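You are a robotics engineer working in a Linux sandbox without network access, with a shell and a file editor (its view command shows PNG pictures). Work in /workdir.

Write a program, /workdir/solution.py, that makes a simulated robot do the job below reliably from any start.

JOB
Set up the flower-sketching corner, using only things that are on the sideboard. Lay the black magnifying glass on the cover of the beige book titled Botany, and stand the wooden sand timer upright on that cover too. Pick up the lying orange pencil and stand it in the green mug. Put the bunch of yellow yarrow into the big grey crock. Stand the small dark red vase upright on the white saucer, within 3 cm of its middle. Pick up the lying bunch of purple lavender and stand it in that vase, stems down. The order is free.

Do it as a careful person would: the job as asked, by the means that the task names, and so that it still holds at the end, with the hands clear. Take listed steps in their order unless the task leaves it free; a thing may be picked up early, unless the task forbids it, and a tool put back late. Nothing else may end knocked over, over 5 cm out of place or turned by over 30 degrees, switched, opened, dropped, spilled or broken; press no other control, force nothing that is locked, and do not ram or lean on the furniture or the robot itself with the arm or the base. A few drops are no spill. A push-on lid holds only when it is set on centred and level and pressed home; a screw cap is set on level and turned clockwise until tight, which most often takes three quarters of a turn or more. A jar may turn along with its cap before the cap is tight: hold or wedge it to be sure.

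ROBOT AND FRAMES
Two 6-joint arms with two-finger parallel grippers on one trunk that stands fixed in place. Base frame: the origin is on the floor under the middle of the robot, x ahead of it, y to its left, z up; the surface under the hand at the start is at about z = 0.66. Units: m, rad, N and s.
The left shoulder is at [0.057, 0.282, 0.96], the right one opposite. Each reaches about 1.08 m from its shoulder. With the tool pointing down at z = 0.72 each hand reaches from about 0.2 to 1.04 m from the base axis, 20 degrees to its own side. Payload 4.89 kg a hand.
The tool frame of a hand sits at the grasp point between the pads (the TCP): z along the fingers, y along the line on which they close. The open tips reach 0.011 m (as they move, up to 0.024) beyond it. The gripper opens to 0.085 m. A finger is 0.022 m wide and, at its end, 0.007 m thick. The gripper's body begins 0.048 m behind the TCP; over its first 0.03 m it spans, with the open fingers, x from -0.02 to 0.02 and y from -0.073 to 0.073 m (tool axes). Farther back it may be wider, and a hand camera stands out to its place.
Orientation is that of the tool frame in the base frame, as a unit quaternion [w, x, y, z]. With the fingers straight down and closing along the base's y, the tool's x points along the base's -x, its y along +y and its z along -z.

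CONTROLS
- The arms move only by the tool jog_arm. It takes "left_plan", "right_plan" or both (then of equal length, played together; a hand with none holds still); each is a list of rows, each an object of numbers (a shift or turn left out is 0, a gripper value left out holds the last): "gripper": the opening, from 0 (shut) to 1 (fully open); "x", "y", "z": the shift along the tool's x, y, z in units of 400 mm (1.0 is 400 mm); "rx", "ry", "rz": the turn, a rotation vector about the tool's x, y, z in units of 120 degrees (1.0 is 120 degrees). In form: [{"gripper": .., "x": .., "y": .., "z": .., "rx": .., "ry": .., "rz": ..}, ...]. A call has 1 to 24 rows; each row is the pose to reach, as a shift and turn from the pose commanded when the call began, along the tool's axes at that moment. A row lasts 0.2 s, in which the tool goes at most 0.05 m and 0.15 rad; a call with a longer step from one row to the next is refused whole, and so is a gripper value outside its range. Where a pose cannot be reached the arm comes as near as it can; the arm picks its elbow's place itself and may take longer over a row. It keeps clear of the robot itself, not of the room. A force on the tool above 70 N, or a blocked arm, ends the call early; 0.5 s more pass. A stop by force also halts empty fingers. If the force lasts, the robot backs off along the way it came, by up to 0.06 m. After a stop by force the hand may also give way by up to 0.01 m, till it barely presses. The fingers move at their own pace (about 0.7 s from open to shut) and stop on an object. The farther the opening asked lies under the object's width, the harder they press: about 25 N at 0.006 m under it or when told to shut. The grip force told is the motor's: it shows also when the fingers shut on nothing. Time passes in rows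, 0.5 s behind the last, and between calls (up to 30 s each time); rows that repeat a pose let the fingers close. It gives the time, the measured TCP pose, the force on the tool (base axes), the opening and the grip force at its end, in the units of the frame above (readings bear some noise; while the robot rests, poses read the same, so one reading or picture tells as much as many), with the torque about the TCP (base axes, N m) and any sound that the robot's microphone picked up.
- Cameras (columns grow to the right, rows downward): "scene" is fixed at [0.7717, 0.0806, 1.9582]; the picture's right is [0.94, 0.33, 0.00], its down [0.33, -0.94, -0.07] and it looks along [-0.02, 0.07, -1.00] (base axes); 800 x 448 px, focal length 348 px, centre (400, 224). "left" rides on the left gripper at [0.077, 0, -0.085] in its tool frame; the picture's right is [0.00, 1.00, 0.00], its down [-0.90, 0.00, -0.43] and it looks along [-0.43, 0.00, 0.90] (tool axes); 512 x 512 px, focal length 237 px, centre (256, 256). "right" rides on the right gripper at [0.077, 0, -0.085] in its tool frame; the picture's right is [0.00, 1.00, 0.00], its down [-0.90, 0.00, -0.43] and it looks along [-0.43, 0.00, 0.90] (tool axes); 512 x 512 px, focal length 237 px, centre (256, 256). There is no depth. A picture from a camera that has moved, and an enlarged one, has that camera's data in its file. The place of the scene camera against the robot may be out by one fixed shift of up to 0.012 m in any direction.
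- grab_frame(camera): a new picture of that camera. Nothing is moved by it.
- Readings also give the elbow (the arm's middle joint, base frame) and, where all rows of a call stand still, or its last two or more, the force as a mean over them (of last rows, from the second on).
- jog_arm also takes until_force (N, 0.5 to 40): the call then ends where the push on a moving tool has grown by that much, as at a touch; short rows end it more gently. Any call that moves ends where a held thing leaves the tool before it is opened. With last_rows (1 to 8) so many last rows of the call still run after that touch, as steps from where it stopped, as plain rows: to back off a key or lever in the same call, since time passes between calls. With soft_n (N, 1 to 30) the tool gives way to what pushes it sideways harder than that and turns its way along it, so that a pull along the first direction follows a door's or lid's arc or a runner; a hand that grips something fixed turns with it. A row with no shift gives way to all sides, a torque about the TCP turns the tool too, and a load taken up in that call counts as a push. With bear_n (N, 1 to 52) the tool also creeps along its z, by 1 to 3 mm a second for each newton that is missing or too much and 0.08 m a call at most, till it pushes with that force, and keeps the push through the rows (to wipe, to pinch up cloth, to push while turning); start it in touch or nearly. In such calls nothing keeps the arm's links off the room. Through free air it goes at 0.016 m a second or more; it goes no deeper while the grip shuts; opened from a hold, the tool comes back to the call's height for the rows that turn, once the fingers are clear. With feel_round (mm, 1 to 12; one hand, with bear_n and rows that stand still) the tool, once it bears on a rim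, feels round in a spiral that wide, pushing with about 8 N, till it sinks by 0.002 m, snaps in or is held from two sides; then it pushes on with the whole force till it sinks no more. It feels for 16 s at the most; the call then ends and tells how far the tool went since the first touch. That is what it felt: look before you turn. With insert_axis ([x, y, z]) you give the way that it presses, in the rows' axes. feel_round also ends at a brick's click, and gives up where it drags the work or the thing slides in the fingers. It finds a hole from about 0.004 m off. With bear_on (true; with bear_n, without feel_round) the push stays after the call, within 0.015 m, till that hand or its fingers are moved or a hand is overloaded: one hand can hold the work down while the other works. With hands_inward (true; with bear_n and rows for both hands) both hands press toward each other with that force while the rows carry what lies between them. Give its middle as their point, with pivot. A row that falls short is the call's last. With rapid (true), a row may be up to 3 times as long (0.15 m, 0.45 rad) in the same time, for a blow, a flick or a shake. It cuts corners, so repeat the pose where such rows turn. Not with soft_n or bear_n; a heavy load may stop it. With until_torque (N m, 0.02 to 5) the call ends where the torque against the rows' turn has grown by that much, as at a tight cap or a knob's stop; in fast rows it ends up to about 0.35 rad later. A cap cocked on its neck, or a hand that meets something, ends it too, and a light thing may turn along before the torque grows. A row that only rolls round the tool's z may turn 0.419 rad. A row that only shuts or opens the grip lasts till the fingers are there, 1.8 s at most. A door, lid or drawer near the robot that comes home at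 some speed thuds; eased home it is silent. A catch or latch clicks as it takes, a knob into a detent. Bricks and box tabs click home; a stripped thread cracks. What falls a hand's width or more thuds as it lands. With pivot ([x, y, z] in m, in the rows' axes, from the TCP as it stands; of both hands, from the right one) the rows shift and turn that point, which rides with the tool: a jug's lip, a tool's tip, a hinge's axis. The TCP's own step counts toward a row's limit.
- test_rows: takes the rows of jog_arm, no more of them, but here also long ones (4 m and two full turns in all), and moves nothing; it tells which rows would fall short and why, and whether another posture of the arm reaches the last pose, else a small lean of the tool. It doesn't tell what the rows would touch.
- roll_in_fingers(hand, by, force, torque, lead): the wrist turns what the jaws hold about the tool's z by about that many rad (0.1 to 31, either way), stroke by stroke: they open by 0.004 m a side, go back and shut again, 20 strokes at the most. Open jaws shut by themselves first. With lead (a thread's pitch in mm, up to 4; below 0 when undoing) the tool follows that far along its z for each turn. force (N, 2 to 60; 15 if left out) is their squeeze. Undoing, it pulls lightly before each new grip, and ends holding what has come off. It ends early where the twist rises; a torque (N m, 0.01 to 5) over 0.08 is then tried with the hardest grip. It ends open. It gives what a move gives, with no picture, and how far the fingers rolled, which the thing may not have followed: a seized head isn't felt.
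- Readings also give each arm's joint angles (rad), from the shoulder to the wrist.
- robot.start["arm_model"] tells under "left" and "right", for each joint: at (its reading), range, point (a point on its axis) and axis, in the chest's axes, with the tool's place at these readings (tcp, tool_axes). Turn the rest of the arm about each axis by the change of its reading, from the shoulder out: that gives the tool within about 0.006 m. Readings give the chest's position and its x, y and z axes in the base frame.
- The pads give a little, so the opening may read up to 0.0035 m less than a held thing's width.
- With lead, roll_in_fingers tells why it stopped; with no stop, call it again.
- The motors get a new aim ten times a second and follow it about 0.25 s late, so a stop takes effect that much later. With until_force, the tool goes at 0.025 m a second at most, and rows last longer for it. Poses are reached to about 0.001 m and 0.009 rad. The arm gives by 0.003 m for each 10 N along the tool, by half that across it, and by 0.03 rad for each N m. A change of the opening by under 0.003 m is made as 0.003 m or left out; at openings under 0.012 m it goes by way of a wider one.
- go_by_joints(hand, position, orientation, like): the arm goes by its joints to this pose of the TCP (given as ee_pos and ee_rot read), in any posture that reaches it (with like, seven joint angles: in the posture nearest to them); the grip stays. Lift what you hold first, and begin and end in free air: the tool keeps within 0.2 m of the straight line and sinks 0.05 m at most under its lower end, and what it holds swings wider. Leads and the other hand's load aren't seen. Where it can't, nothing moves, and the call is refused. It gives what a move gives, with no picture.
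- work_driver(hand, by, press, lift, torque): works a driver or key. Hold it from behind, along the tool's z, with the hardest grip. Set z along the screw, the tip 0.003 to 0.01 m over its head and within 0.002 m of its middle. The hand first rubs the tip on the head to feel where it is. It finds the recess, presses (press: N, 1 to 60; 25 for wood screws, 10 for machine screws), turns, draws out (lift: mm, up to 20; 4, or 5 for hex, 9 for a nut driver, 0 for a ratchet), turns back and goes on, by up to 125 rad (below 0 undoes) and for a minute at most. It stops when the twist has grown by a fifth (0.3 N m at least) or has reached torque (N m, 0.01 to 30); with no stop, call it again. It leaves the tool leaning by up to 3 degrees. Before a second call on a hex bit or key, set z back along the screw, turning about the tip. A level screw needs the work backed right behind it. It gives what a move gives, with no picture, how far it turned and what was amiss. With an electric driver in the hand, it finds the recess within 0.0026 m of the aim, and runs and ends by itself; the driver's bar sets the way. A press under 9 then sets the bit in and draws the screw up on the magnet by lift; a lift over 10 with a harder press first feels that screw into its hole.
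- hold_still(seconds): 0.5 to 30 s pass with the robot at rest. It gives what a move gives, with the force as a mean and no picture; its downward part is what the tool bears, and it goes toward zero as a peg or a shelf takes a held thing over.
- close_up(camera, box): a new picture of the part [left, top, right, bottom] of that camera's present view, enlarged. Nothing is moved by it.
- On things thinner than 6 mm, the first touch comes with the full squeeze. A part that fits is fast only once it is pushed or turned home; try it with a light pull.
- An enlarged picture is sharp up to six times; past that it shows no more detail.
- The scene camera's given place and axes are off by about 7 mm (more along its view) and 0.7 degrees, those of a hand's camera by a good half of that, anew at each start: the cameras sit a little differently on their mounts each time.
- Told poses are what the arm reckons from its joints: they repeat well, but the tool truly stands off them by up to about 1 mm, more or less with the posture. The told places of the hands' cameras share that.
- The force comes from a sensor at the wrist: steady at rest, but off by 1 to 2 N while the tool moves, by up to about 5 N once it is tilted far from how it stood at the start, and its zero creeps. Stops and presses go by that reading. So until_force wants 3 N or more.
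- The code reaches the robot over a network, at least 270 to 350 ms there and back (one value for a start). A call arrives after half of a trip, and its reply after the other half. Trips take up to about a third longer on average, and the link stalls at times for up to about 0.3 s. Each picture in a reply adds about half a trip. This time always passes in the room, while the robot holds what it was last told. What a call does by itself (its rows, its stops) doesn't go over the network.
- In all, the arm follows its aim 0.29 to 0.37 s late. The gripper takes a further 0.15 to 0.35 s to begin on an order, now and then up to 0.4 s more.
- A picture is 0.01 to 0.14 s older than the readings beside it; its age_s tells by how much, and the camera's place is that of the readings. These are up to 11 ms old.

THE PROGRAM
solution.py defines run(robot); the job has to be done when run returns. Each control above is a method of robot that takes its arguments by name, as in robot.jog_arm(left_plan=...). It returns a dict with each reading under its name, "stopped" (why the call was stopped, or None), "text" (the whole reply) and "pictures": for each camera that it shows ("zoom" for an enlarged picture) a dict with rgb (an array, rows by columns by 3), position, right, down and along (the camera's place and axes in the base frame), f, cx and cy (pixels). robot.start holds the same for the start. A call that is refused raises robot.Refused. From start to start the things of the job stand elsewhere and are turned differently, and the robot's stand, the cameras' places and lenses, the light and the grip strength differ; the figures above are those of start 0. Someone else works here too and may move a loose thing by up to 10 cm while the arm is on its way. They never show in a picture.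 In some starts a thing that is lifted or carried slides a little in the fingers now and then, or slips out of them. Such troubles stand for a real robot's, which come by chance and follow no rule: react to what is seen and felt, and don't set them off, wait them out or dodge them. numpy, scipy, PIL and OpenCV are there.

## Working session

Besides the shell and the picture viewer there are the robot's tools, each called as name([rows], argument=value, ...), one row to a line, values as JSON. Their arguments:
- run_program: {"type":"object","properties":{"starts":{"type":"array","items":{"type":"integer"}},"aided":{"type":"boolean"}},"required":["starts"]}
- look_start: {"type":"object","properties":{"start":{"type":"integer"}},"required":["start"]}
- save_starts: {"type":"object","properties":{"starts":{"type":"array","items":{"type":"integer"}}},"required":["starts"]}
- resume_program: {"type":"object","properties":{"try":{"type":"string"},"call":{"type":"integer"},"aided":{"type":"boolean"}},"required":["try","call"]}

Start 0 reads:
time_s: 0.0
left_ee_pos: [0.4884, 0.2754, 1.1945]
left_ee_rot: [0.0, 0.0, 1.0, 0.0]
left_ft_force: [0.0, 0.0, 0.0]
left_moment: [0.0, 0.0, 0.0]
left_opening: 0.0853
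left_grasp_force: 0.1
left_joint angles: [0.024, -0.133, 0.0, 1.562, 1.429, 1.571, 0.024]
left_elbow: [0.004, 0.4138, 1.381]
right_ee_pos: [0.4677, -0.0786, 1.1755]
right_ee_rot: [0.0, 0.0, 1.0, 0.0]
right_ft_force: [0.0, 0.0, 0.0]
right_moment: [0.0, 0.0, 0.0]
right_opening: 0.0853
right_grasp_force: 0.0
right_joint angles: [0.442, 0.056, 0.0, 1.429, 1.485, 1.571, 0.442]
right_elbow: [0.079, -0.4028, 1.384]
chest position: [0.0001, 0.0001, 0.9598]
chest axes: [[1.0, 0.0, 0.0], [0.0, 1.0, 0.0], [0.0, 0.0, 1.0]]
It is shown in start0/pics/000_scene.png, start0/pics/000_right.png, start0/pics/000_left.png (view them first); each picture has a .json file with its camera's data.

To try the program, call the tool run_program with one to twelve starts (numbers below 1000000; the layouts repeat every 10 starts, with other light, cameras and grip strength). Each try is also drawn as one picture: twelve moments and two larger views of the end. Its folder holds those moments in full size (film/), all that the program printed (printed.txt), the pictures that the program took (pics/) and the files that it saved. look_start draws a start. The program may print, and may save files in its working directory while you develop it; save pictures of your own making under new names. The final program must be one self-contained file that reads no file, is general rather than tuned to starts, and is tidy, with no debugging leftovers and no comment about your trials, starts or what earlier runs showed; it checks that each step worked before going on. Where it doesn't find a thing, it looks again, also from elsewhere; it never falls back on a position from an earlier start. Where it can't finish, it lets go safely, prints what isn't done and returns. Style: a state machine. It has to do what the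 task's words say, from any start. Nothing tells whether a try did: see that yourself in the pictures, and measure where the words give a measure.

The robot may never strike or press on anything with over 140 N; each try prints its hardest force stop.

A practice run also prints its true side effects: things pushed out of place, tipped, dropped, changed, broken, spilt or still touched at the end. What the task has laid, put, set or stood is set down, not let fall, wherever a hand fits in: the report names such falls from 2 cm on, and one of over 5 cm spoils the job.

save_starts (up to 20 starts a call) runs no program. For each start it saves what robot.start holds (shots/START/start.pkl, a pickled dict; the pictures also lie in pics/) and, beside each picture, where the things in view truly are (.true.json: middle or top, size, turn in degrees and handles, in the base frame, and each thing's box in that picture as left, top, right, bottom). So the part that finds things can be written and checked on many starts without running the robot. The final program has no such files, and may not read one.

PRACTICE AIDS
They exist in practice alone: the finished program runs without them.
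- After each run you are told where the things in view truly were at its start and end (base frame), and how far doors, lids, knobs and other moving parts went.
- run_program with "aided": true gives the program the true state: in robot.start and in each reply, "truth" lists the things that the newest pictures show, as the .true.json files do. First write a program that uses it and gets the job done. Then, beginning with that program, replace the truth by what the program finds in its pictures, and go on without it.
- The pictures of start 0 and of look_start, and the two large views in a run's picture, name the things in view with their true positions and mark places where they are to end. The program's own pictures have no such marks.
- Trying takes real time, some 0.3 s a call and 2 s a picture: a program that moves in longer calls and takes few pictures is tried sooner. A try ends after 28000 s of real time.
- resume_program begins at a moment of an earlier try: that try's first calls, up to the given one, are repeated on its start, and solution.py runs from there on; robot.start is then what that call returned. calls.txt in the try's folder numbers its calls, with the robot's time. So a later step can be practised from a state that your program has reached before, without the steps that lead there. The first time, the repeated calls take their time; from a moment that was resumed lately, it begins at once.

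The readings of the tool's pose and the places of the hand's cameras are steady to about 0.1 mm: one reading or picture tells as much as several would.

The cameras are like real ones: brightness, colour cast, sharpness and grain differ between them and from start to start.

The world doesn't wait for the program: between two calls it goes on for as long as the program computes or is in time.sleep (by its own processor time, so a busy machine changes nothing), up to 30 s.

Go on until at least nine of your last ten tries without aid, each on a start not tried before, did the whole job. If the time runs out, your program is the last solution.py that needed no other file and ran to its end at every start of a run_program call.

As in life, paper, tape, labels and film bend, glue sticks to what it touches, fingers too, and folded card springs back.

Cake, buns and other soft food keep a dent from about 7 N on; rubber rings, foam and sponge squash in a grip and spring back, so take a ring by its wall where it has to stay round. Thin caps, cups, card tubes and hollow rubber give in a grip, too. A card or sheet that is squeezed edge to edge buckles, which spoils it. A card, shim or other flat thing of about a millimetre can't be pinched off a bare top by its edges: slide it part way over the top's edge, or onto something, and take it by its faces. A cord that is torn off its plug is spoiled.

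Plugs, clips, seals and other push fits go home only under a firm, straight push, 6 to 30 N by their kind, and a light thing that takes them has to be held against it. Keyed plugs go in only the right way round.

```bash
cd /workdir; ls -laR . | head -50; cat start0/pics/*.json; nproc; free -g; python3 -c "import sys,numpy,scipy,cv2,PIL;print(sys.version,numpy.__version__,scipy.__version__,cv2.__version__,PIL.__version__)"; pip list 2>/dev/null
```

```text
.:
total 16
drwxr-xr-x  4 agent agent 4096 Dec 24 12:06 .
drwxr-xr-x 22 root  root  4096 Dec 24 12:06 ..
drwxr-xr-x  2 agent agent 4096 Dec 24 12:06 pics
drwxr-xr-x  3 agent agent 4096 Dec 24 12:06 start0

./pics:
total 8
drwxr-xr-x 2 agent agent 4096 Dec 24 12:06 .
drwxr-xr-x 4 agent agent 4096 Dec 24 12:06 ..

./start0:
total 12
drwxr-xr-x 3 agent agent 4096 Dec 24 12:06 .
drwxr-xr-x 4 agent agent 4096 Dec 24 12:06 ..
drwxr-xr-x 2 agent agent 4096 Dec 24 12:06 pics

./start0/pics:
total 1224
drwxr-xr-x 2 agent agent   4096 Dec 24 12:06 .
drwxr-xr-x 3 agent agent   4096 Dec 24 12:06 ..
-rw-r--r-- 1 agent agent    196 Jan  1  1970 000_left.json
-rw-r--r-- 1 agent agent 371339 Jan  1  1970 000_left.png
-rw-r--r-- 1 agent agent    196 Jan  1  1970 000_right.json
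-rw-r--r-- 1 agent agent 419274 Jan  1  1970 000_right.png
-rw-r--r-- 1 agent agent    195 Jan  1  1970 000_scene.json
-rw-r--r-- 1 agent agent 435937 Jan  1  1970 000_scene.png
{"position": [0.4109, 0.2752, 1.279], "right": [0.0021, 1.0, -0.0018], "down": [0.9025, -0.0011, 0.4305], "along": [0.4305, -0.0025, -0.9025], "f": 236.7, "cx": 256.0, "cy": 256.0, "age_s": 0.107}{"position": [0.3911, -0.0792, 1.26], "right": [0.0024, 1.0, -0.0015], "down": [0.9025, -0.0015, 0.4307], "along": [0.4307, -0.0023, -0.9025], "f": 236.7, "cx": 256.0, "cy": 256.0, "age_s": 0.101}{"position": [0.7717, 0.0806, 1.9582], "right": [0.944, 0.3299, 0.0], "down": [0.329, -0.9416, -0.0722], "along": [-0.0238, 0.0682, -0.9974], "f": 348.4, "cx": 400.0, "cy": 224.0, "age_s": 0.117}2
               total        used        free      shared  buff/cache   available
Mem:               3           0           3           0           0           3
Swap:              0           0           0
3.13.15 (main, Aug  5 2026, 12:25:43) [GCC 15.3.0] 2.3.5 1.16.1 4.12.0 12.3.0
```

View /workdir/start0/pics/000_scene.png

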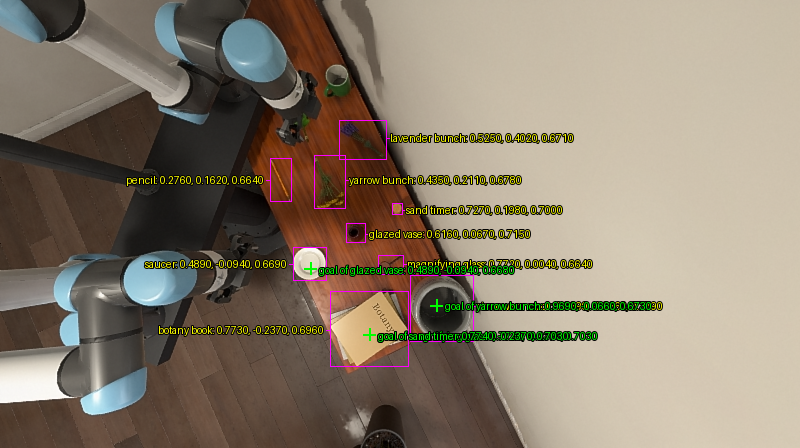

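View /workdir/start0/pics/000_right.png

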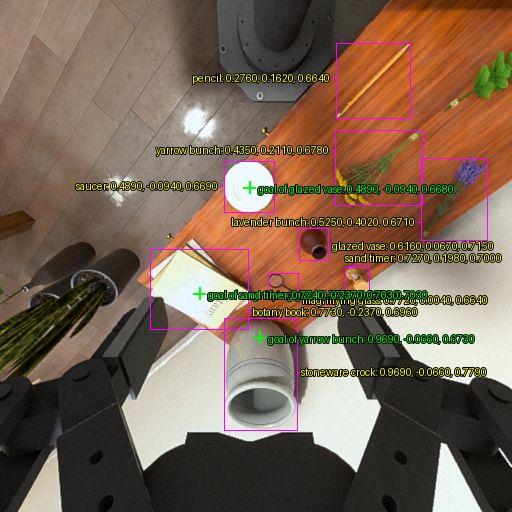

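View /workdir/start0/pics/000_left.png

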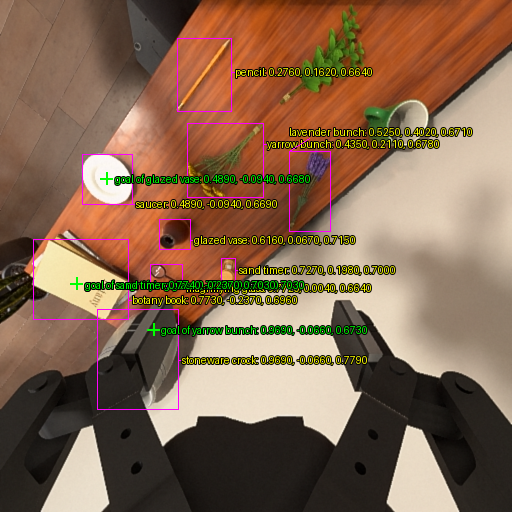

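save_starts(starts=[0,1,2,3,4,5,6,7,8,9,10,11,12,13,14,15,16,17,18,19])

```text
shots/0: start.pkl, pics/000_scene.true.json, pics/000_right.true.json, pics/000_left.true.json
shots/1: start.pkl, pics/000_scene.true.json, pics/000_right.true.json, pics/000_left.true.json
shots/2: start.pkl, pics/000_scene.true.json, pics/000_right.true.json, pics/000_left.true.json
shots/3: start.pkl, pics/000_scene.true.json, pics/000_right.true.json, pics/000_left.true.json
shots/4: start.pkl, pics/000_scene.true.json, pics/000_right.true.json, pics/000_left.true.json
shots/5: start.pkl, pics/000_scene.true.json, pics/000_right.true.json, pics/000_left.true.json
shots/6: start.pkl, pics/000_scene.true.json, pics/000_right.true.json, pics/000_left.true.json
shots/7: start.pkl, pics/000_scene.true.json, pics/000_right.true.json, pics/000_left.true.json
shots/8: start.pkl, pics/000_scene.true.json, pics/000_right.true.json, pics/000_left.true.json
shots/9: start.pkl, pics/000_scene.true.json, pics/000_right.true.json, pics/000_left.true.json
shots/10: start.pkl, pics/000_scene.true.json, pics/000_right.true.json, pics/000_left.true.json
shots/11: start.pkl, pics/000_scene.true.json, pics/000_right.true.json, pics/000_left.true.json
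shots/12: start.pkl, pics/000_scene.true.json, pics/000_right.true.json, pics/000_left.true.json
shots/13: start.pkl, pics/000_scene.true.json, pics/000_right.true.json, pics/000_left.true.json
shots/14: start.pkl, pics/000_scene.true.json, pics/000_right.true.json, pics/000_left.true.json
shots/15: start.pkl, pics/000_scene.true.json, pics/000_right.true.json, pics/000_left.true.json
shots/16: start.pkl, pics/000_scene.true.json, pics/000_right.true.json, pics/000_left.true.json
shots/17: start.pkl, pics/000_scene.true.json, pics/000_right.true.json, pics/000_left.true.json
shots/18: start.pkl, pics/000_scene.true.json, pics/000_right.true.json, pics/000_left.true.json
shots/19: start.pkl, pics/000_scene.true.json, pics/000_right.true.json, pics/000_left.true.json
```

```bash
cd /workdir; ls shots/0 shots/0/pics; cat shots/0/pics/*.true.json; python3 -c "
import pickle
d=pickle.load(open('shots/0/start.pkl','rb'))
for k,v in d.items():
    if k=='pictures':
        for c,p in v.items(): print(c,{a:(b if a!='rgb' else b.shape) for a,b in p.items()})
    else: print(k,repr(v))
"
```

```text
shots/0:
pics
start.pkl

shots/0/pics:
000_left.json
000_left.png
000_left.true.json
000_right.json
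000_right.png
000_right.true.json
000_scene.json
000_scene.png
000_scene.true.json
{"time_s": 0.0, "things": [{"name": "magnifying glass", "centre": [0.772, 0.004, 0.664], "size": [0.104, 0.046, 0.008], "yaw": 54.0, "tilt": 0, "foot_top_z": [0.66, 0.668], "box": [150, 264, 182, 286]}, {"name": "botany book", "centre": [0.773, -0.237, 0.696], "size": [0.171, 0.22, 0.008], "yaw": -36.0, "tilt": 0, "foot_top_z": [0.692, 0.7], "box": [33, 239, 128, 319]}, {"name": "sand timer", "centre": [0.727, 0.198, 0.7], "size": [0.034, 0.034, 0.081], "yaw": 89.0, "tilt": 0, "foot_top_z": [0.66, 0.741], "box": [221, 258, 235, 282]}, {"name": "pencil", "centre": [0.276, 0.162, 0.664], "size": [0.008, 0.007, 0.178], "yaw": 45.0, "tilt": 90, "foot_top_z": [0.66, 0.667], "box": [177, 38, 231, 111]}, {"name": "yarrow bunch", "centre": [0.435, 0.211, 0.678], "size": [0.21, 0.118, 0.038], "yaw": -49.0, "tilt": 1, "foot_top_z": [0.656, 0.699], "box": [187, 123, 263, 197]}, {"name": "stoneware crock", "centre": [0.969, -0.066, 0.779], "size": [0.192, 0.192, 0.238], "yaw": 126.0, "tilt": 0, "foot_top_z": [0.66, 0.898], "box": [97, 309, 178, 409]}, {"name": "glazed vase", "centre": [0.616, 0.067, 0.715], "size": [0.068, 0.068, 0.111], "yaw": 80.0, "tilt": 0, "foot_top_z": [0.66, 0.771], "box": [159, 219, 190, 249]}, {"name": "saucer", "centre": [0.489, -0.094, 0.669], "size": [0.12, 0.12, 0.018], "yaw": -133.0, "tilt": 0, "foot_top_z": [0.66, 0.678], "box": [82, 154, 132, 204]}, {"name": "lavender bunch", "centre": [0.525, 0.402, 0.671], "size": [0.207, 0.053, 0.027], "yaw": 161.0, "tilt": 2, "foot_top_z": [0.655, 0.688], "box": [289, 151, 330, 231]}]}{"time_s": 0.0, "things": [{"name": "magnifying glass", "centre": [0.772, 0.004, 0.664], "size": [0.104, 0.046, 0.008], "yaw": 54.0, "tilt": 0, "foot_top_z":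 [0.66, 0.668], "box": [268, 273, 298, 296]}, {"name": "botany book", "centre": [0.773, -0.237, 0.696], "size": [0.171, 0.22, 0.008], "yaw": -36.0, "tilt": 0, "foot_top_z": [0.692, 0.7], "box": [150, 249, 248, 329]}, {"name": "sand timer", "centre": [0.727, 0.198, 0.7], "size": [0.034, 0.034, 0.081], "yaw": 89.0, "tilt": 0, "foot_top_z": [0.66, 0.741], "box": [345, 267, 369, 292]}, {"name": "pencil", "centre": [0.276, 0.162, 0.664], "size": [0.008, 0.007, 0.178], "yaw": 45.0, "tilt": 90, "foot_top_z": [0.66, 0.667], "box": [336, 43, 410, 118]}, {"name": "yarrow bunch", "centre": [0.435, 0.211, 0.678], "size": [0.21, 0.118, 0.038], "yaw": -49.0, "tilt": 1, "foot_top_z": [0.656, 0.699], "box": [335, 130, 422, 205]}, {"name": "stoneware crock", "centre": [0.969, -0.066, 0.779], "size": [0.192, 0.192, 0.238], "yaw": 126.0, "tilt": 0, "foot_top_z": [0.66, 0.898], "box": [224, 318, 297, 430]}, {"name": "glazed vase", "centre": [0.616, 0.067, 0.715], "size": [0.068, 0.068, 0.111], "yaw": 80.0, "tilt": 0, "foot_top_z": [0.66, 0.771], "box": [299, 228, 328, 260]}, {"name": "saucer", "centre": [0.489, -0.094, 0.669], "size": [0.12, 0.12, 0.018], "yaw": -133.0, "tilt": 0, "foot_top_z": [0.66, 0.678], "box": [224, 161, 274, 212]}, {"name": "lavender bunch", "centre": [0.525, 0.402, 0.671], "size": [0.207, 0.053, 0.027], "yaw": 161.0, "tilt": 2, "foot_top_z": [0.655, 0.688], "box": [421, 158, 487, 240]}]}{"time_s": 0.0, "things": [{"name": "magnifying glass", "centre": [0.772, 0.004, 0.664], "size": [0.104, 0.046, 0.008], "yaw": 54.0, "tilt": 0, "foot_top_z": [0.66, 0.668], "box": [378, 255, 403, 274]}, {"name": "botany book", "centre": [0.773, -0.237, 0.696], "size": [0.171, 0.22, 0.008], "yaw": -36.0, "tilt": 0, "foot_top_z": [0.692, 0.7], "box": [330, 291, 408, 366]}, {"name": "sand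 timer", "centre": [0.727, 0.198, 0.7], "size": [0.034, 0.034, 0.081], "yaw": 89.0, "tilt": 0, "foot_top_z": [0.66, 0.741], "box": [392, 203, 402, 214]}, {"name": "pencil", "centre": [0.276, 0.162, 0.664], "size": [0.008, 0.007, 0.178], "yaw": 45.0, "tilt": 90, "foot_top_z": [0.66, 0.667], "box": [270, 158, 291, 201]}, {"name": "yarrow bunch", "centre": [0.435, 0.211, 0.678], "size": [0.21, 0.118, 0.038], "yaw": -49.0, "tilt": 1, "foot_top_z": [0.656, 0.699], "box": [314, 155, 345, 208]}, {"name": "stoneware crock", "centre": [0.969, -0.066, 0.779], "size": [0.192, 0.192, 0.238], "yaw": 126.0, "tilt": 0, "foot_top_z": [0.66, 0.898], "box": [410, 275, 473, 341]}, {"name": "glazed vase", "centre": [0.616, 0.067, 0.715], "size": [0.068, 0.068, 0.111], "yaw": 80.0, "tilt": 0, "foot_top_z": [0.66, 0.771], "box": [346, 223, 365, 242]}, {"name": "saucer", "centre": [0.489, -0.094, 0.669], "size": [0.12, 0.12, 0.018], "yaw": -133.0, "tilt": 0, "foot_top_z": [0.66, 0.678], "box": [293, 247, 326, 280]}, {"name": "lavender bunch", "centre": [0.525, 0.402, 0.671], "size": [0.207, 0.053, 0.027], "yaw": 161.0, "tilt": 2, "foot_top_z": [0.655, 0.688], "box": [339, 120, 386, 159]}]}stopped None
text 'time_s: 0.0\nleft_ee_pos: [0.4884, 0.2754, 1.1945]\nleft_ee_rot: [0.0, 0.0, 1.0, 0.0]\nleft_ft_force: [0.0, 0.0, 0.0]\nleft_moment: [0.0, 0.0, 0.0]\nleft_opening: 0.0853\nleft_grasp_force: 0.1\nleft_joint angles: [0.024, -0.133, 0.0, 1.562, 1.429, 1.571, 0.024]\nleft_elbow: [0.004, 0.4138, 1.381]\nright_ee_pos: [0.4677, -0.0786, 1.1755]\nright_ee_rot: [0.0, 0.0, 1.0, 0.0]\nright_ft_force: [0.0, 0.0, 0.0]\nright_moment: [0.0, 0.0, 0.0]\nright_opening: 0.0853\nright_grasp_force: 0.0\nright_joint angles: [0.442, 0.056, 0.0, 1.429, 1.485, 1.571, 0.442]\nright_elbow: [0.079, -0.4028, 1.384]\nchest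 position: [0.0001, 0.0001, 0.9598]\nchest axes: [[1.0, 0.0, 0.0], [0.0, 1.0, 0.0], [0.0, 0.0, 1.0]]'
time_s 0.0
left_ee_pos [0.4884, 0.2754, 1.1945]
left_ee_rot [0.0, 0.0, 1.0, 0.0]
left_ft_force [0.0, 0.0, 0.0]
left_moment [0.0, 0.0, 0.0]
left_opening 0.0853
left_grasp_force 0.1
left_joint angles [0.024, -0.133, 0.0, 1.562, 1.429, 1.571, 0.024]
left_elbow [0.004, 0.4138, 1.381]
right_ee_pos [0.4677, -0.0786, 1.1755]
right_ee_rot [0.0, 0.0, 1.0, 0.0]
right_ft_force [0.0, 0.0, 0.0]
right_moment [0.0, 0.0, 0.0]
right_opening 0.0853
right_grasp_force 0.0
right_joint angles [0.442, 0.056, 0.0, 1.429, 1.485, 1.571, 0.442]
right_elbow [0.079, -0.4028, 1.384]
chest position [0.0001, 0.0001, 0.9598]
chest axes [[1.0, 0.0, 0.0], [0.0, 1.0, 0.0], [0.0, 0.0, 1.0]]
scene {'position': array([0.7717, 0.0806, 1.9582]), 'right': array([0.944 , 0.3299, 0.    ]), 'down': array([ 0.329 , -0.9416, -0.0722]), 'along': array([-0.0238,  0.0682, -0.9974]), 'f': 348.4, 'cx': 400.0, 'cy': 224.0, 'age_s': 0.117, 'rgb': (448, 800, 3)}
right {'position': array([ 0.3911, -0.0792,  1.26  ]), 'right': array([ 0.0024,  1.    , -0.0015]), 'down': array([ 0.9025, -0.0015,  0.4307]), 'along': array([ 0.4307, -0.0023, -0.9025]), 'f': 236.7, 'cx': 256.0, 'cy': 256.0, 'age_s': 0.101, 'rgb': (512, 512, 3)}
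left {'position': array([0.4109, 0.2752, 1.279 ]), 'right': array([ 0.0021,  1.    , -0.0018]), 'down': array([ 0.9025, -0.0011,  0.4305]), 'along': array([ 0.4305, -0.0025, -0.9025]), 'f': 236.7, 'cx': 256.0, 'cy': 256.0, 'age_s': 0.107, 'rgb': (512, 512, 3)}
arm_model {'left': {'at': [0.02461, -0.13265, 0.0, 1.56172, 1.42855, 1.57062, 0.02478], 'range': [[-2.96706, 2.96706], [-1.65806, 1.95477], [0.0, 0.0], [0.03491, 2.86234], [-1.15192, 4.76475], [-2.96706, 2.96706], [-3.05433, 3.05433]], 'point': [[0.06, 0.42, 0.0], [0.0566, 0.282, 0.0], [0.0566, 0.282, 0.0], [0.0037, 0.4144, 0.4213], [0.3916, 0.4048, 0.4766], [0.3885, 0.2779, 0.4766], [0.4884, 0.2754, 0.3766]], 'axis': [[0.0, 0.0, -1.0], [0.0246, 0.9997, 0.0], [0.0, 0.0, 0.0], [0.0246, 0.9997, 0.0], [-0.0246, -0.9997, 0.0], [0.9997, -0.0246, -0.0005], [0.0005, 0.0002, 1.0]], 'slides': [False, False, False, False, False, False, False], 'tcp': [0.4883, 0.2754, 0.2345], 'tool_axes': [[-1.0, -0.0001, 0.0005], [-0.0001, 1.0, -0.0002], [-0.0005, -0.0002, -1.0]]}, 'right': {'at': [0.44192, 0.05637, 0.0, 1.42925, 1.48562, 1.5708, 0.44192], 'range': [[-2.96706, 2.96706], [-1.65806, 1.95477], [0.0, 0.0], [0.03491, 2.86234], [-1.15192, 4.76475], [-2.96706, 2.96706], [-3.05433, 3.05433]], 'point': [[0.06, -0.42, 0.0], [0.001, -0.2953, 0.0], [0.001, -0.2953, 0.0], [0.0787, -0.4034, 0.4243], [0.4317, -0.2364, 0.4577], [0.3774, -0.1216, 0.4577], [0.4678, -0.0788, 0.3577]], 'axis': [[0.0, 0.0, 1.0], [-0.4277, 0.9039, 0.0], [0.0, 0.0, 0.0], [-0.4277, 0.9039, 0.0], [0.4277, -0.9039, 0.0], [-0.9039, -0.4277, 0.0], [0.0, 0.0, -1.0]], 'slides': [False, False, False, False, False, False, False], 'tcp': [0.4678, -0.0788, 0.2156], 'tool_axes': [[-1.0, 0.0, 0.0], [0.0, 1.0, 0.0], [0.0, 0.0, -1.0]]}}
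```

```bash
cd /workdir; mkdir -p dev; cat > dev/mont.py <<'E'
import pickle,sys,numpy as np,cv2,json
for grp in ([0,1,2],[3,4,5],[6,7,8],[9,10,11]):
    rows=[]
    for s in grp:
        d=pickle.load(open(f'shots/{s}/start.pkl','rb'))
        p=d['pictures']
        sc=np.zeros((512,800,3),np.uint8); sc[:448]=p['scene']['rgb']
        r=np.hstack([sc,p['left']['rgb'],p['right']['rgb']]).copy()
        cv2.putText(r,str(s),(10,490),0,1,(255,255,0),2)
        rows.append(r)
    cv2.imwrite(f'dev/m{grp[0]}.png',np.vstack(rows)[...,::-1])
for s in range(20):
    d=pickle.load(open(f'shots/{s}/start.pkl','rb'))
    T={}
    for c in ('scene','left','right'):
        for t in json.load(open(f'shots/{s}/pics/000_{c}.true.json'))['things']: T[t['name']]=t
    print(s,d['left_ee_pos'],d['right_ee_pos'],d['chest position'],d['pictures']['scene']['position'],d['pictures']['scene']['f'],d['pictures']['left']['f'])
    if s<11:
      for n,t in sorted(T.items()): print('   ',n,t['centre'],t['size'],t['yaw'],t['tilt'],t['foot_top_z'])
E
python3 dev/mont.py
```

```text
0 [0.4884, 0.2754, 1.1945] [0.4677, -0.0786, 1.1755] [0.0001, 0.0001, 0.9598] [0.7717 0.0806 1.9582] 348.4 236.7
    botany book [0.773, -0.237, 0.696] [0.171, 0.22, 0.008] -36.0 0 [0.692, 0.7]
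    glazed vase [0.616, 0.067, 0.715] [0.068, 0.068, 0.111] 80.0 0 [0.66, 0.771]
    lavender bunch [0.525, 0.402, 0.671] [0.207, 0.053, 0.027] 161.0 2 [0.655, 0.688]
    magnifying glass [0.772, 0.004, 0.664] [0.104, 0.046, 0.008] 54.0 0 [0.66, 0.668]
    pencil [0.276, 0.162, 0.664] [0.008, 0.007, 0.178] 45.0 90 [0.66, 0.667]
    sand timer [0.727, 0.198, 0.7] [0.034, 0.034, 0.081] 89.0 0 [0.66, 0.741]
    saucer [0.489, -0.094, 0.669] [0.12, 0.12, 0.018] -133.0 0 [0.66, 0.678]
    stoneware crock [0.969, -0.066, 0.779] [0.192, 0.192, 0.238] 126.0 0 [0.66, 0.898]
    yarrow bunch [0.435, 0.211, 0.678] [0.21, 0.118, 0.038] -49.0 1 [0.656, 0.699]
1 [0.5366, 0.1624, 1.131] [0.5212, -0.2077, 1.1637] [0.0001, -0.0, 0.9598] [ 0.6325 -0.2219  1.8569] 499.7 236.7
    botany book [0.773, -0.308, 0.696] [0.171, 0.22, 0.008] -36.0 0 [0.692, 0.7]
    glazed vase [0.791, 0.004, 0.715] [0.068, 0.068, 0.111] -107.0 0 [0.66, 0.771]
    lavender bunch [0.6, 0.255, 0.671] [0.207, 0.053, 0.027] 138.0 2 [0.655, 0.688]
    magnifying glass [0.595, -0.245, 0.664] [0.104, 0.046, 0.008] 53.0 0 [0.66, 0.668]
    pencil [0.276, 0.091, 0.664] [0.008, 0.007, 0.178] 45.0 90 [0.66, 0.667]
    sand timer [0.749, 0.071, 0.7] [0.034, 0.034, 0.081] 141.0 0 [0.66, 0.741]
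    saucer [0.504, -0.127, 0.669] [0.12, 0.12, 0.018] 92.0 0 [0.66, 0.678]
    stoneware crock [0.902, -0.113, 0.779] [0.192, 0.192, 0.238] -45.0 0 [0.66, 0.898]
    yarrow bunch [0.435, 0.14, 0.678] [0.21, 0.118, 0.038] -49.0 1 [0.656, 0.699]
2 [0.5933, 0.2264, 1.1321] [0.4518, -0.1431, 1.2116] [0.0001, -0.0, 0.9598] [ 0.7523 -0.1067  1.8661] 405.7 236.7
    botany book [0.809, -0.272, 0.696] [0.171, 0.22, 0.008] -36.0 0 [0.692, 0.7]
    glazed vase [0.7, 0.021, 0.715] [0.068, 0.068, 0.111] 92.0 0 [0.66, 0.771]
    lavender bunch [0.582, 0.224, 0.671] [0.207, 0.053, 0.027] -45.0 2 [0.655, 0.688]
    magnifying glass [0.609, -0.114, 0.664] [0.104, 0.046, 0.008] 29.0 0 [0.66, 0.668]Traceback (most recent call last):
  File "/workdir/dev/mont.py", line 19, in <module>
    for n,t in sorted(T.items()): print('   ',n,t['centre'],t['size'],t['yaw'],t['tilt'],t['foot_top_z'])
                                                ~^^^^^^^^^^
KeyError: 'centre'
```

```bash
cd /workdir; cat > dev/lst.py <<'E'
import pickle,sys,numpy as np,cv2,json
for s in range(20):
    d=pickle.load(open(f'shots/{s}/start.pkl','rb'))
    T={}
    for c in ('scene','left','right'):
        for t in json.load(open(f'shots/{s}/pics/000_{c}.true.json'))['things']: T[t['name']]=t
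    print(s,d['left_ee_pos'],d['right_ee_pos'],d['chest position'],d['pictures']['scene']['position'],d['pictures']['scene']['f'],d['pictures']['left']['f'])
    if s<11 and s>1:
      for n,t in sorted(T.items()): print('   ',*[v for k,v in t.items() if k!='box'], [k for k in t if k not in('name','centre','size','yaw','tilt','foot_top_z','box')])
E
python3 dev/lst.py
```

```text
0 [0.4884, 0.2754, 1.1945] [0.4677, -0.0786, 1.1755] [0.0001, 0.0001, 0.9598] [0.7717 0.0806 1.9582] 348.4 236.7
1 [0.5366, 0.1624, 1.131] [0.5212, -0.2077, 1.1637] [0.0001, -0.0, 0.9598] [ 0.6325 -0.2219  1.8569] 499.7 236.7
2 [0.5933, 0.2264, 1.1321] [0.4518, -0.1431, 1.2116] [0.0001, -0.0, 0.9598] [ 0.7523 -0.1067  1.8661] 405.7 236.7
    botany book [0.809, -0.272, 0.696] [0.171, 0.22, 0.008] -36.0 0 [0.692, 0.7] []
    glazed vase [0.7, 0.021, 0.715] [0.068, 0.068, 0.111] 92.0 0 [0.66, 0.771] []
    lavender bunch [0.582, 0.224, 0.671] [0.207, 0.053, 0.027] -45.0 2 [0.655, 0.688] []
    magnifying glass [0.609, -0.114, 0.664] [0.104, 0.046, 0.008] 29.0 0 [0.66, 0.668] []
    mug [0.604, 0.356, 0.667] [0.051, 0.051] 152.0 ['top']
    pencil [0.312, 0.127, 0.664] [0.008, 0.007, 0.178] 45.0 90 [0.66, 0.667] []
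    red vase [0.7, 0.021, 0.665] [0.029, 0.029] 92.0 ['top']
    sand timer [0.742, 0.152, 0.7] [0.034, 0.034, 0.081] -59.0 0 [0.66, 0.741] []
    saucer [0.545, -0.01, 0.669] [0.12, 0.12, 0.018] -45.0 0 [0.66, 0.678] []
    stoneware crock [0.989, -0.078, 0.779] [0.192, 0.192, 0.238] 47.0 0 [0.66, 0.898] []
    yarrow bunch [0.471, 0.176, 0.678] [0.21, 0.118, 0.038] -49.0 1 [0.656, 0.699] []
3 [0.5398, 0.152, 1.1183] [0.6292, -0.2459, 1.1097] [-0.0002, -0.0001, 0.96] [ 0.6074 -0.1621  1.8566] 564.3 236.7
    botany book [0.809, -0.343, 0.696] [0.171, 0.22, 0.008] -36.0 0 [0.692, 0.7] []
    glazed vase [0.779, 0.105, 0.715] [0.068, 0.068, 0.111] 58.0 0 [0.66, 0.771] []
    lavender bunch [0.624, 0.198, 0.671] [0.207, 0.053, 0.027] 127.0 2 [0.655, 0.688] []
    magnifying glass [0.676, -0.168, 0.664] [0.104, 0.046, 0.008] -132.0 0 [0.66, 0.668] []
    mug [0.452, 0.363, 0.667] [0.051, 0.051] 151.0 ['top']
    pencil [0.312, 0.056, 0.664] [0.008, 0.007, 0.178] 45.0 90 [0.66, 0.667] []
    red vase [0.779, 0.105, 0.665] [0.029, 0.029] 58.0 ['top']
    sand timer [0.652, -0.032, 0.7] [0.034, 0.034, 0.081] -114.0 0 [0.66, 0.741] []
    saucer [0.503, -0.156, 0.669] [0.12, 0.12, 0.018] -63.0 0 [0.66, 0.678] []
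    stoneware crock [0.938, -0.148, 0.779] [0.192, 0.192, 0.238] -45.0 0 [0.66, 0.898] []
    yarrow bunch [0.471, 0.105, 0.678] [0.21, 0.118, 0.038] -49.0 1 [0.656, 0.699] []
4 [0.4853, 0.2804, 1.1795] [0.5428, -0.1405, 1.1264] [0.0, -0.0001, 0.9599] [ 0.4178 -0.0279  2.2231] 615.4 236.7
    botany book [0.738, -0.272, 0.696] [0.171, 0.22, 0.008] -36.0 0 [0.692, 0.7] []
    glazed vase [0.636, 0.108, 0.715] [0.068, 0.068, 0.111] 106.0 0 [0.66, 0.771] []
    lavender bunch [0.518, 0.228, 0.671] [0.207, 0.053, 0.027] -52.0 2 [0.655, 0.688] []
    magnifying glass [0.525, -0.178, 0.664] [0.104, 0.046, 0.008] 170.0 0 [0.66, 0.668] []
    mug [0.476, 0.414, 0.667] [0.051, 0.051] -138.0 ['top']
    pencil [0.241, 0.127, 0.664] [0.008, 0.007, 0.178] 45.0 90 [0.66, 0.667] []
    sand timer [0.791, 0.07, 0.7] [0.034, 0.034, 0.081] 2.0 0 [0.66, 0.741] []
    saucer [0.541, 0.005, 0.669] [0.12, 0.12, 0.018] -64.0 0 [0.66, 0.678] []
    stoneware crock [0.867, -0.077, 0.779] [0.192, 0.192, 0.238] -45.0 0 [0.66, 0.898] []
    yarrow bunch [0.4, 0.176, 0.678] [0.21, 0.118, 0.038] -49.0 1 [0.656, 0.699] []
5 [0.5366, 0.1627, 1.181] [0.5388, -0.4173, 1.1347] [0.0001, 0.0, 0.9599] [ 0.465  -0.2514  1.9234] 409.6 236.7
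    botany book [0.479, -0.415, 0.696] [0.171, 0.22, 0.008] -81.0 0 [0.692, 0.7] []
    glazed vase [0.597, -0.21, 0.715] [0.068, 0.068, 0.111] 13.0 0 [0.66, 0.771] []
    lavender bunch [0.764, 0.052, 0.671] [0.207, 0.053, 0.027] 115.0 2 [0.655, 0.688] []
    magnifying glass [0.42, -0.177, 0.664] [0.104, 0.046, 0.008] -146.0 0 [0.66, 0.668] []
    pencil [0.41, 0.219, 0.664] [0.008, 0.007, 0.178] 0.0 90 [0.66, 0.667] []
    red vase [0.597, -0.21, 0.665] [0.029, 0.029] 13.0 ['top']
    sand timer [0.699, -0.134, 0.7] [0.034, 0.034, 0.081] -176.0 0 [0.66, 0.741] []
    saucer [0.575, -0.063, 0.669] [0.12, 0.12, 0.018] 164.0 0 [0.66, 0.678] []
    stoneware crock [0.708, -0.368, 0.779] [0.192, 0.192, 0.238] -90.0 0 [0.66, 0.898] []
    yarrow bunch [0.557, 0.142, 0.678] [0.21, 0.118, 0.038] -94.0 1 [0.656, 0.699] []
6 [0.4993, 0.2549, 1.1808] [0.5514, -0.2621, 1.1223] [0.0002, 0.0, 0.9602] [ 0.6012 -0.1863  1.8914] 615.4 236.7
    botany book [0.738, -0.272, 0.696] [0.171, 0.22, 0.008] -36.0 0 [0.692, 0.7] []
    glazed vase [0.733, 0.033, 0.715] [0.068, 0.068, 0.111] -32.0 0 [0.66, 0.771] []
    lavender bunch [0.535, 0.198, 0.671] [0.207, 0.053, 0.027] 139.0 2 [0.655, 0.688] []
    magnifying glass [0.467, -0.169, 0.664] [0.104, 0.046, 0.008] 126.0 0 [0.66, 0.668] []
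    mug [0.36, 0.435, 0.667] [0.051, 0.051] 14.0 ['top']
    pencil [0.241, 0.127, 0.664] [0.008, 0.007, 0.178] 45.0 90 [0.66, 0.667] []
    sand timer [0.68, 0.204, 0.7] [0.034, 0.034, 0.081] 46.0 0 [0.66, 0.741] []
    saucer [0.525, -0.052, 0.669] [0.12, 0.12, 0.018] -142.0 0 [0.66, 0.678] []
    stoneware crock [0.867, -0.077, 0.779] [0.192, 0.192, 0.238] -45.0 0 [0.66, 0.898] []
    yarrow bunch [0.4, 0.176, 0.678] [0.21, 0.118, 0.038] -49.0 1 [0.656, 0.699] []
7 [0.5642, 0.2496, 1.1592] [0.4866, -0.2778, 1.2019] [-0.0, 0.0, 0.9601] [ 0.7402 -0.0564  1.9331] 300.0 236.7
    botany book [0.809, -0.343, 0.696] [0.171, 0.22, 0.008] -36.0 0 [0.692, 0.7] []
    glazed vase [0.747, 0.082, 0.715] [0.068, 0.068, 0.111] -53.0 0 [0.66, 0.771] []
    lavender bunch [0.609, 0.2, 0.671] [0.207, 0.053, 0.027] 125.0 2 [0.655, 0.688] []
    magnifying glass [0.691, -0.131, 0.664] [0.104, 0.046, 0.008] 42.0 0 [0.66, 0.668] []
    mug [0.429, 0.415, 0.667] [0.051, 0.051] -77.0 ['top']
    pencil [0.312, 0.056, 0.664] [0.008, 0.007, 0.178] 45.0 90 [0.66, 0.667] []
    red vase [0.747, 0.082, 0.665] [0.029, 0.029] -53.0 ['top']
    sand timer [0.569, -0.001, 0.7] [0.034, 0.034, 0.081] 66.0 0 [0.66, 0.741] []
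    saucer [0.45, -0.109, 0.669] [0.12, 0.12, 0.018] -65.0 0 [0.66, 0.678] []
    stoneware crock [0.938, -0.148, 0.779] [0.192, 0.192, 0.238] -45.0 0 [0.66, 0.898] []
    yarrow bunch [0.471, 0.105, 0.678] [0.21, 0.118, 0.038] -49.0 1 [0.656, 0.699] []
8 [0.6187, 0.3038, 1.1198] [0.5259, -0.1933, 1.1963] [0.0002, 0.0, 0.9601] [0.389  0.0645 1.9183] 615.4 236.7
    botany book [0.809, -0.272, 0.696] [0.171, 0.22, 0.008] -36.0 0 [0.692, 0.7] []
    glazed vase [0.788, 0.003, 0.715] [0.068, 0.068, 0.111] 177.0 0 [0.66, 0.771] []
    lavender bunch [0.702, 0.225, 0.671] [0.207, 0.053, 0.027] -25.0 2 [0.655, 0.688] []
    magnifying glass [0.691, -0.126, 0.664] [0.104, 0.046, 0.008] 154.0 0 [0.66, 0.668] []
    mug [0.443, 0.47, 0.667] [0.051, 0.051] 152.0 ['top']
    pencil [0.312, 0.127, 0.664] [0.008, 0.007, 0.178] 45.0 90 [0.66, 0.667] []
    red vase [0.788, 0.003, 0.665] [0.029, 0.029] 177.0 ['top']
    sand timer [0.879, 0.053, 0.7] [0.034, 0.034, 0.081] 141.0 0 [0.66, 0.741] []
    saucer [0.561, -0.022, 0.669] [0.12, 0.12, 0.018] 129.0 0 [0.66, 0.678] []
    stoneware crock [0.938, -0.077, 0.779] [0.192, 0.192, 0.238] -45.0 0 [0.66, 0.898] []
    yarrow bunch [0.471, 0.176, 0.678] [0.21, 0.118, 0.038] -49.0 1 [0.656, 0.699] []
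9 [0.5042, 0.2446, 1.1659] [0.4521, -0.1449, 1.1972] [0.0001, 0.0, 0.96] [4.2330e-01 1.1000e-03 1.9486e+00] 571.3 236.7
    botany book [0.773, -0.308, 0.696] [0.171, 0.22, 0.008] -36.0 0 [0.692, 0.7] []
    glazed vase [0.775, -0.01, 0.715] [0.068, 0.068, 0.111] -84.0 0 [0.66, 0.771] []
    lavender bunch [0.616, 0.25, 0.671] [0.207, 0.053, 0.027] -76.0 2 [0.655, 0.688] []
    magnifying glass [0.431, -0.107, 0.664] [0.104, 0.046, 0.008] 144.0 0 [0.66, 0.668] []
    mug [0.39, 0.442, 0.667] [0.051, 0.051] 39.0 ['top']
    pencil [0.276, 0.091, 0.664] [0.008, 0.007, 0.178] 45.0 90 [0.66, 0.667] []
    sand timer [0.704, 0.071, 0.7] [0.034, 0.034, 0.081] 149.0 0 [0.66, 0.741] []
    saucer [0.552, -0.066, 0.669] [0.12, 0.12, 0.018] -48.0 0 [0.66, 0.678] []
    stoneware crock [0.902, -0.113, 0.779] [0.192, 0.192, 0.238] -45.0 0 [0.66, 0.898] []
    yarrow bunch [0.435, 0.14, 0.678] [0.21, 0.118, 0.038] -49.0 1 [0.656, 0.699] []
10 [0.5543, 0.3644, 1.2128] [0.5445, -0.1307, 1.1362] [0.0001, 0.0, 0.96] [0.4227 0.0582 1.9875] 599.7 236.7
    botany book [0.773, -0.237, 0.696] [0.171, 0.22, 0.008] -36.0 0 [0.692, 0.7] []
    glazed vase [0.616, 0.067, 0.715] [0.068, 0.068, 0.111] 80.0 0 [0.66, 0.771] []
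    lavender bunch [0.525, 0.402, 0.671] [0.207, 0.053, 0.027] 161.0 2 [0.655, 0.688] []
    magnifying glass [0.772, 0.004, 0.664] [0.104, 0.046, 0.008] 54.0 0 [0.66, 0.668] []
    mug [0.371, 0.572, 0.667] [0.051, 0.051] -111.0 ['top']
    pencil [0.276, 0.162, 0.664] [0.008, 0.007, 0.178] 45.0 90 [0.66, 0.667] []
    sand timer [0.727, 0.198, 0.7] [0.034, 0.034, 0.081] 89.0 0 [0.66, 0.741] []
    saucer [0.489, -0.094, 0.669] [0.12, 0.12, 0.018] -133.0 0 [0.66, 0.678] []
    stoneware crock [0.969, -0.066, 0.779] [0.192, 0.192, 0.238] 126.0 0 [0.66, 0.898] []
    yarrow bunch [0.435, 0.211, 0.678] [0.21, 0.118, 0.038] -49.0 1 [0.656, 0.699] []
11 [0.4522, 0.1432, 1.1957] [0.558, -0.2875, 1.139] [-0.0002, 0.0001, 0.9601] [ 0.7546 -0.0406  1.8793] 339.3 236.7
12 [0.5235, 0.2005, 1.1272] [0.5434, -0.2733, 1.1999] [0.0001, -0.0001, 0.96] [ 0.879  -0.2597  1.8009] 433.0 236.7
13 [0.5372, 0.1609, 1.176] [0.5241, -0.1987, 1.1982] [0.0001, -0.0, 0.9599] [0.3005 0.0505 2.2478] 591.3 236.7
14 [0.4999, 0.2531, 1.1486] [0.5597, -0.2479, 1.1638] [-0.0001, -0.0001, 0.9601] [0.2685 0.0433 1.8358] 472.5 236.7
15 [0.5385, 0.1543, 1.1532] [0.4673, -0.3091, 1.121] [-0.0001, 0.0, 0.9599] [ 0.6683 -0.1361  1.9119] 372.1 236.7
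16 [0.5051, 0.2434, 1.1221] [0.5392, -0.1521, 1.1668] [0.0001, -0.0001, 0.9601] [0.3346 0.114  1.9051] 449.4 236.7
17 [0.5162, 0.2188, 1.1278] [0.5215, -0.2077, 1.2034] [-0.0002, -0.0, 0.96] [0.6716 0.0727 2.2983] 615.4 236.7
18 [0.5314, 0.2871, 1.2094] [0.5066, -0.2403, 1.1419] [-0.0001, 0.0001, 0.9599] [0.1998 0.1928 1.8728] 404.8 236.7
19 [0.5643, 0.2719, 1.185] [0.5164, -0.2172, 1.21] [0.0, -0.0002, 0.96] [0.4053 0.0188 1.9564] 396.5 236.7
```

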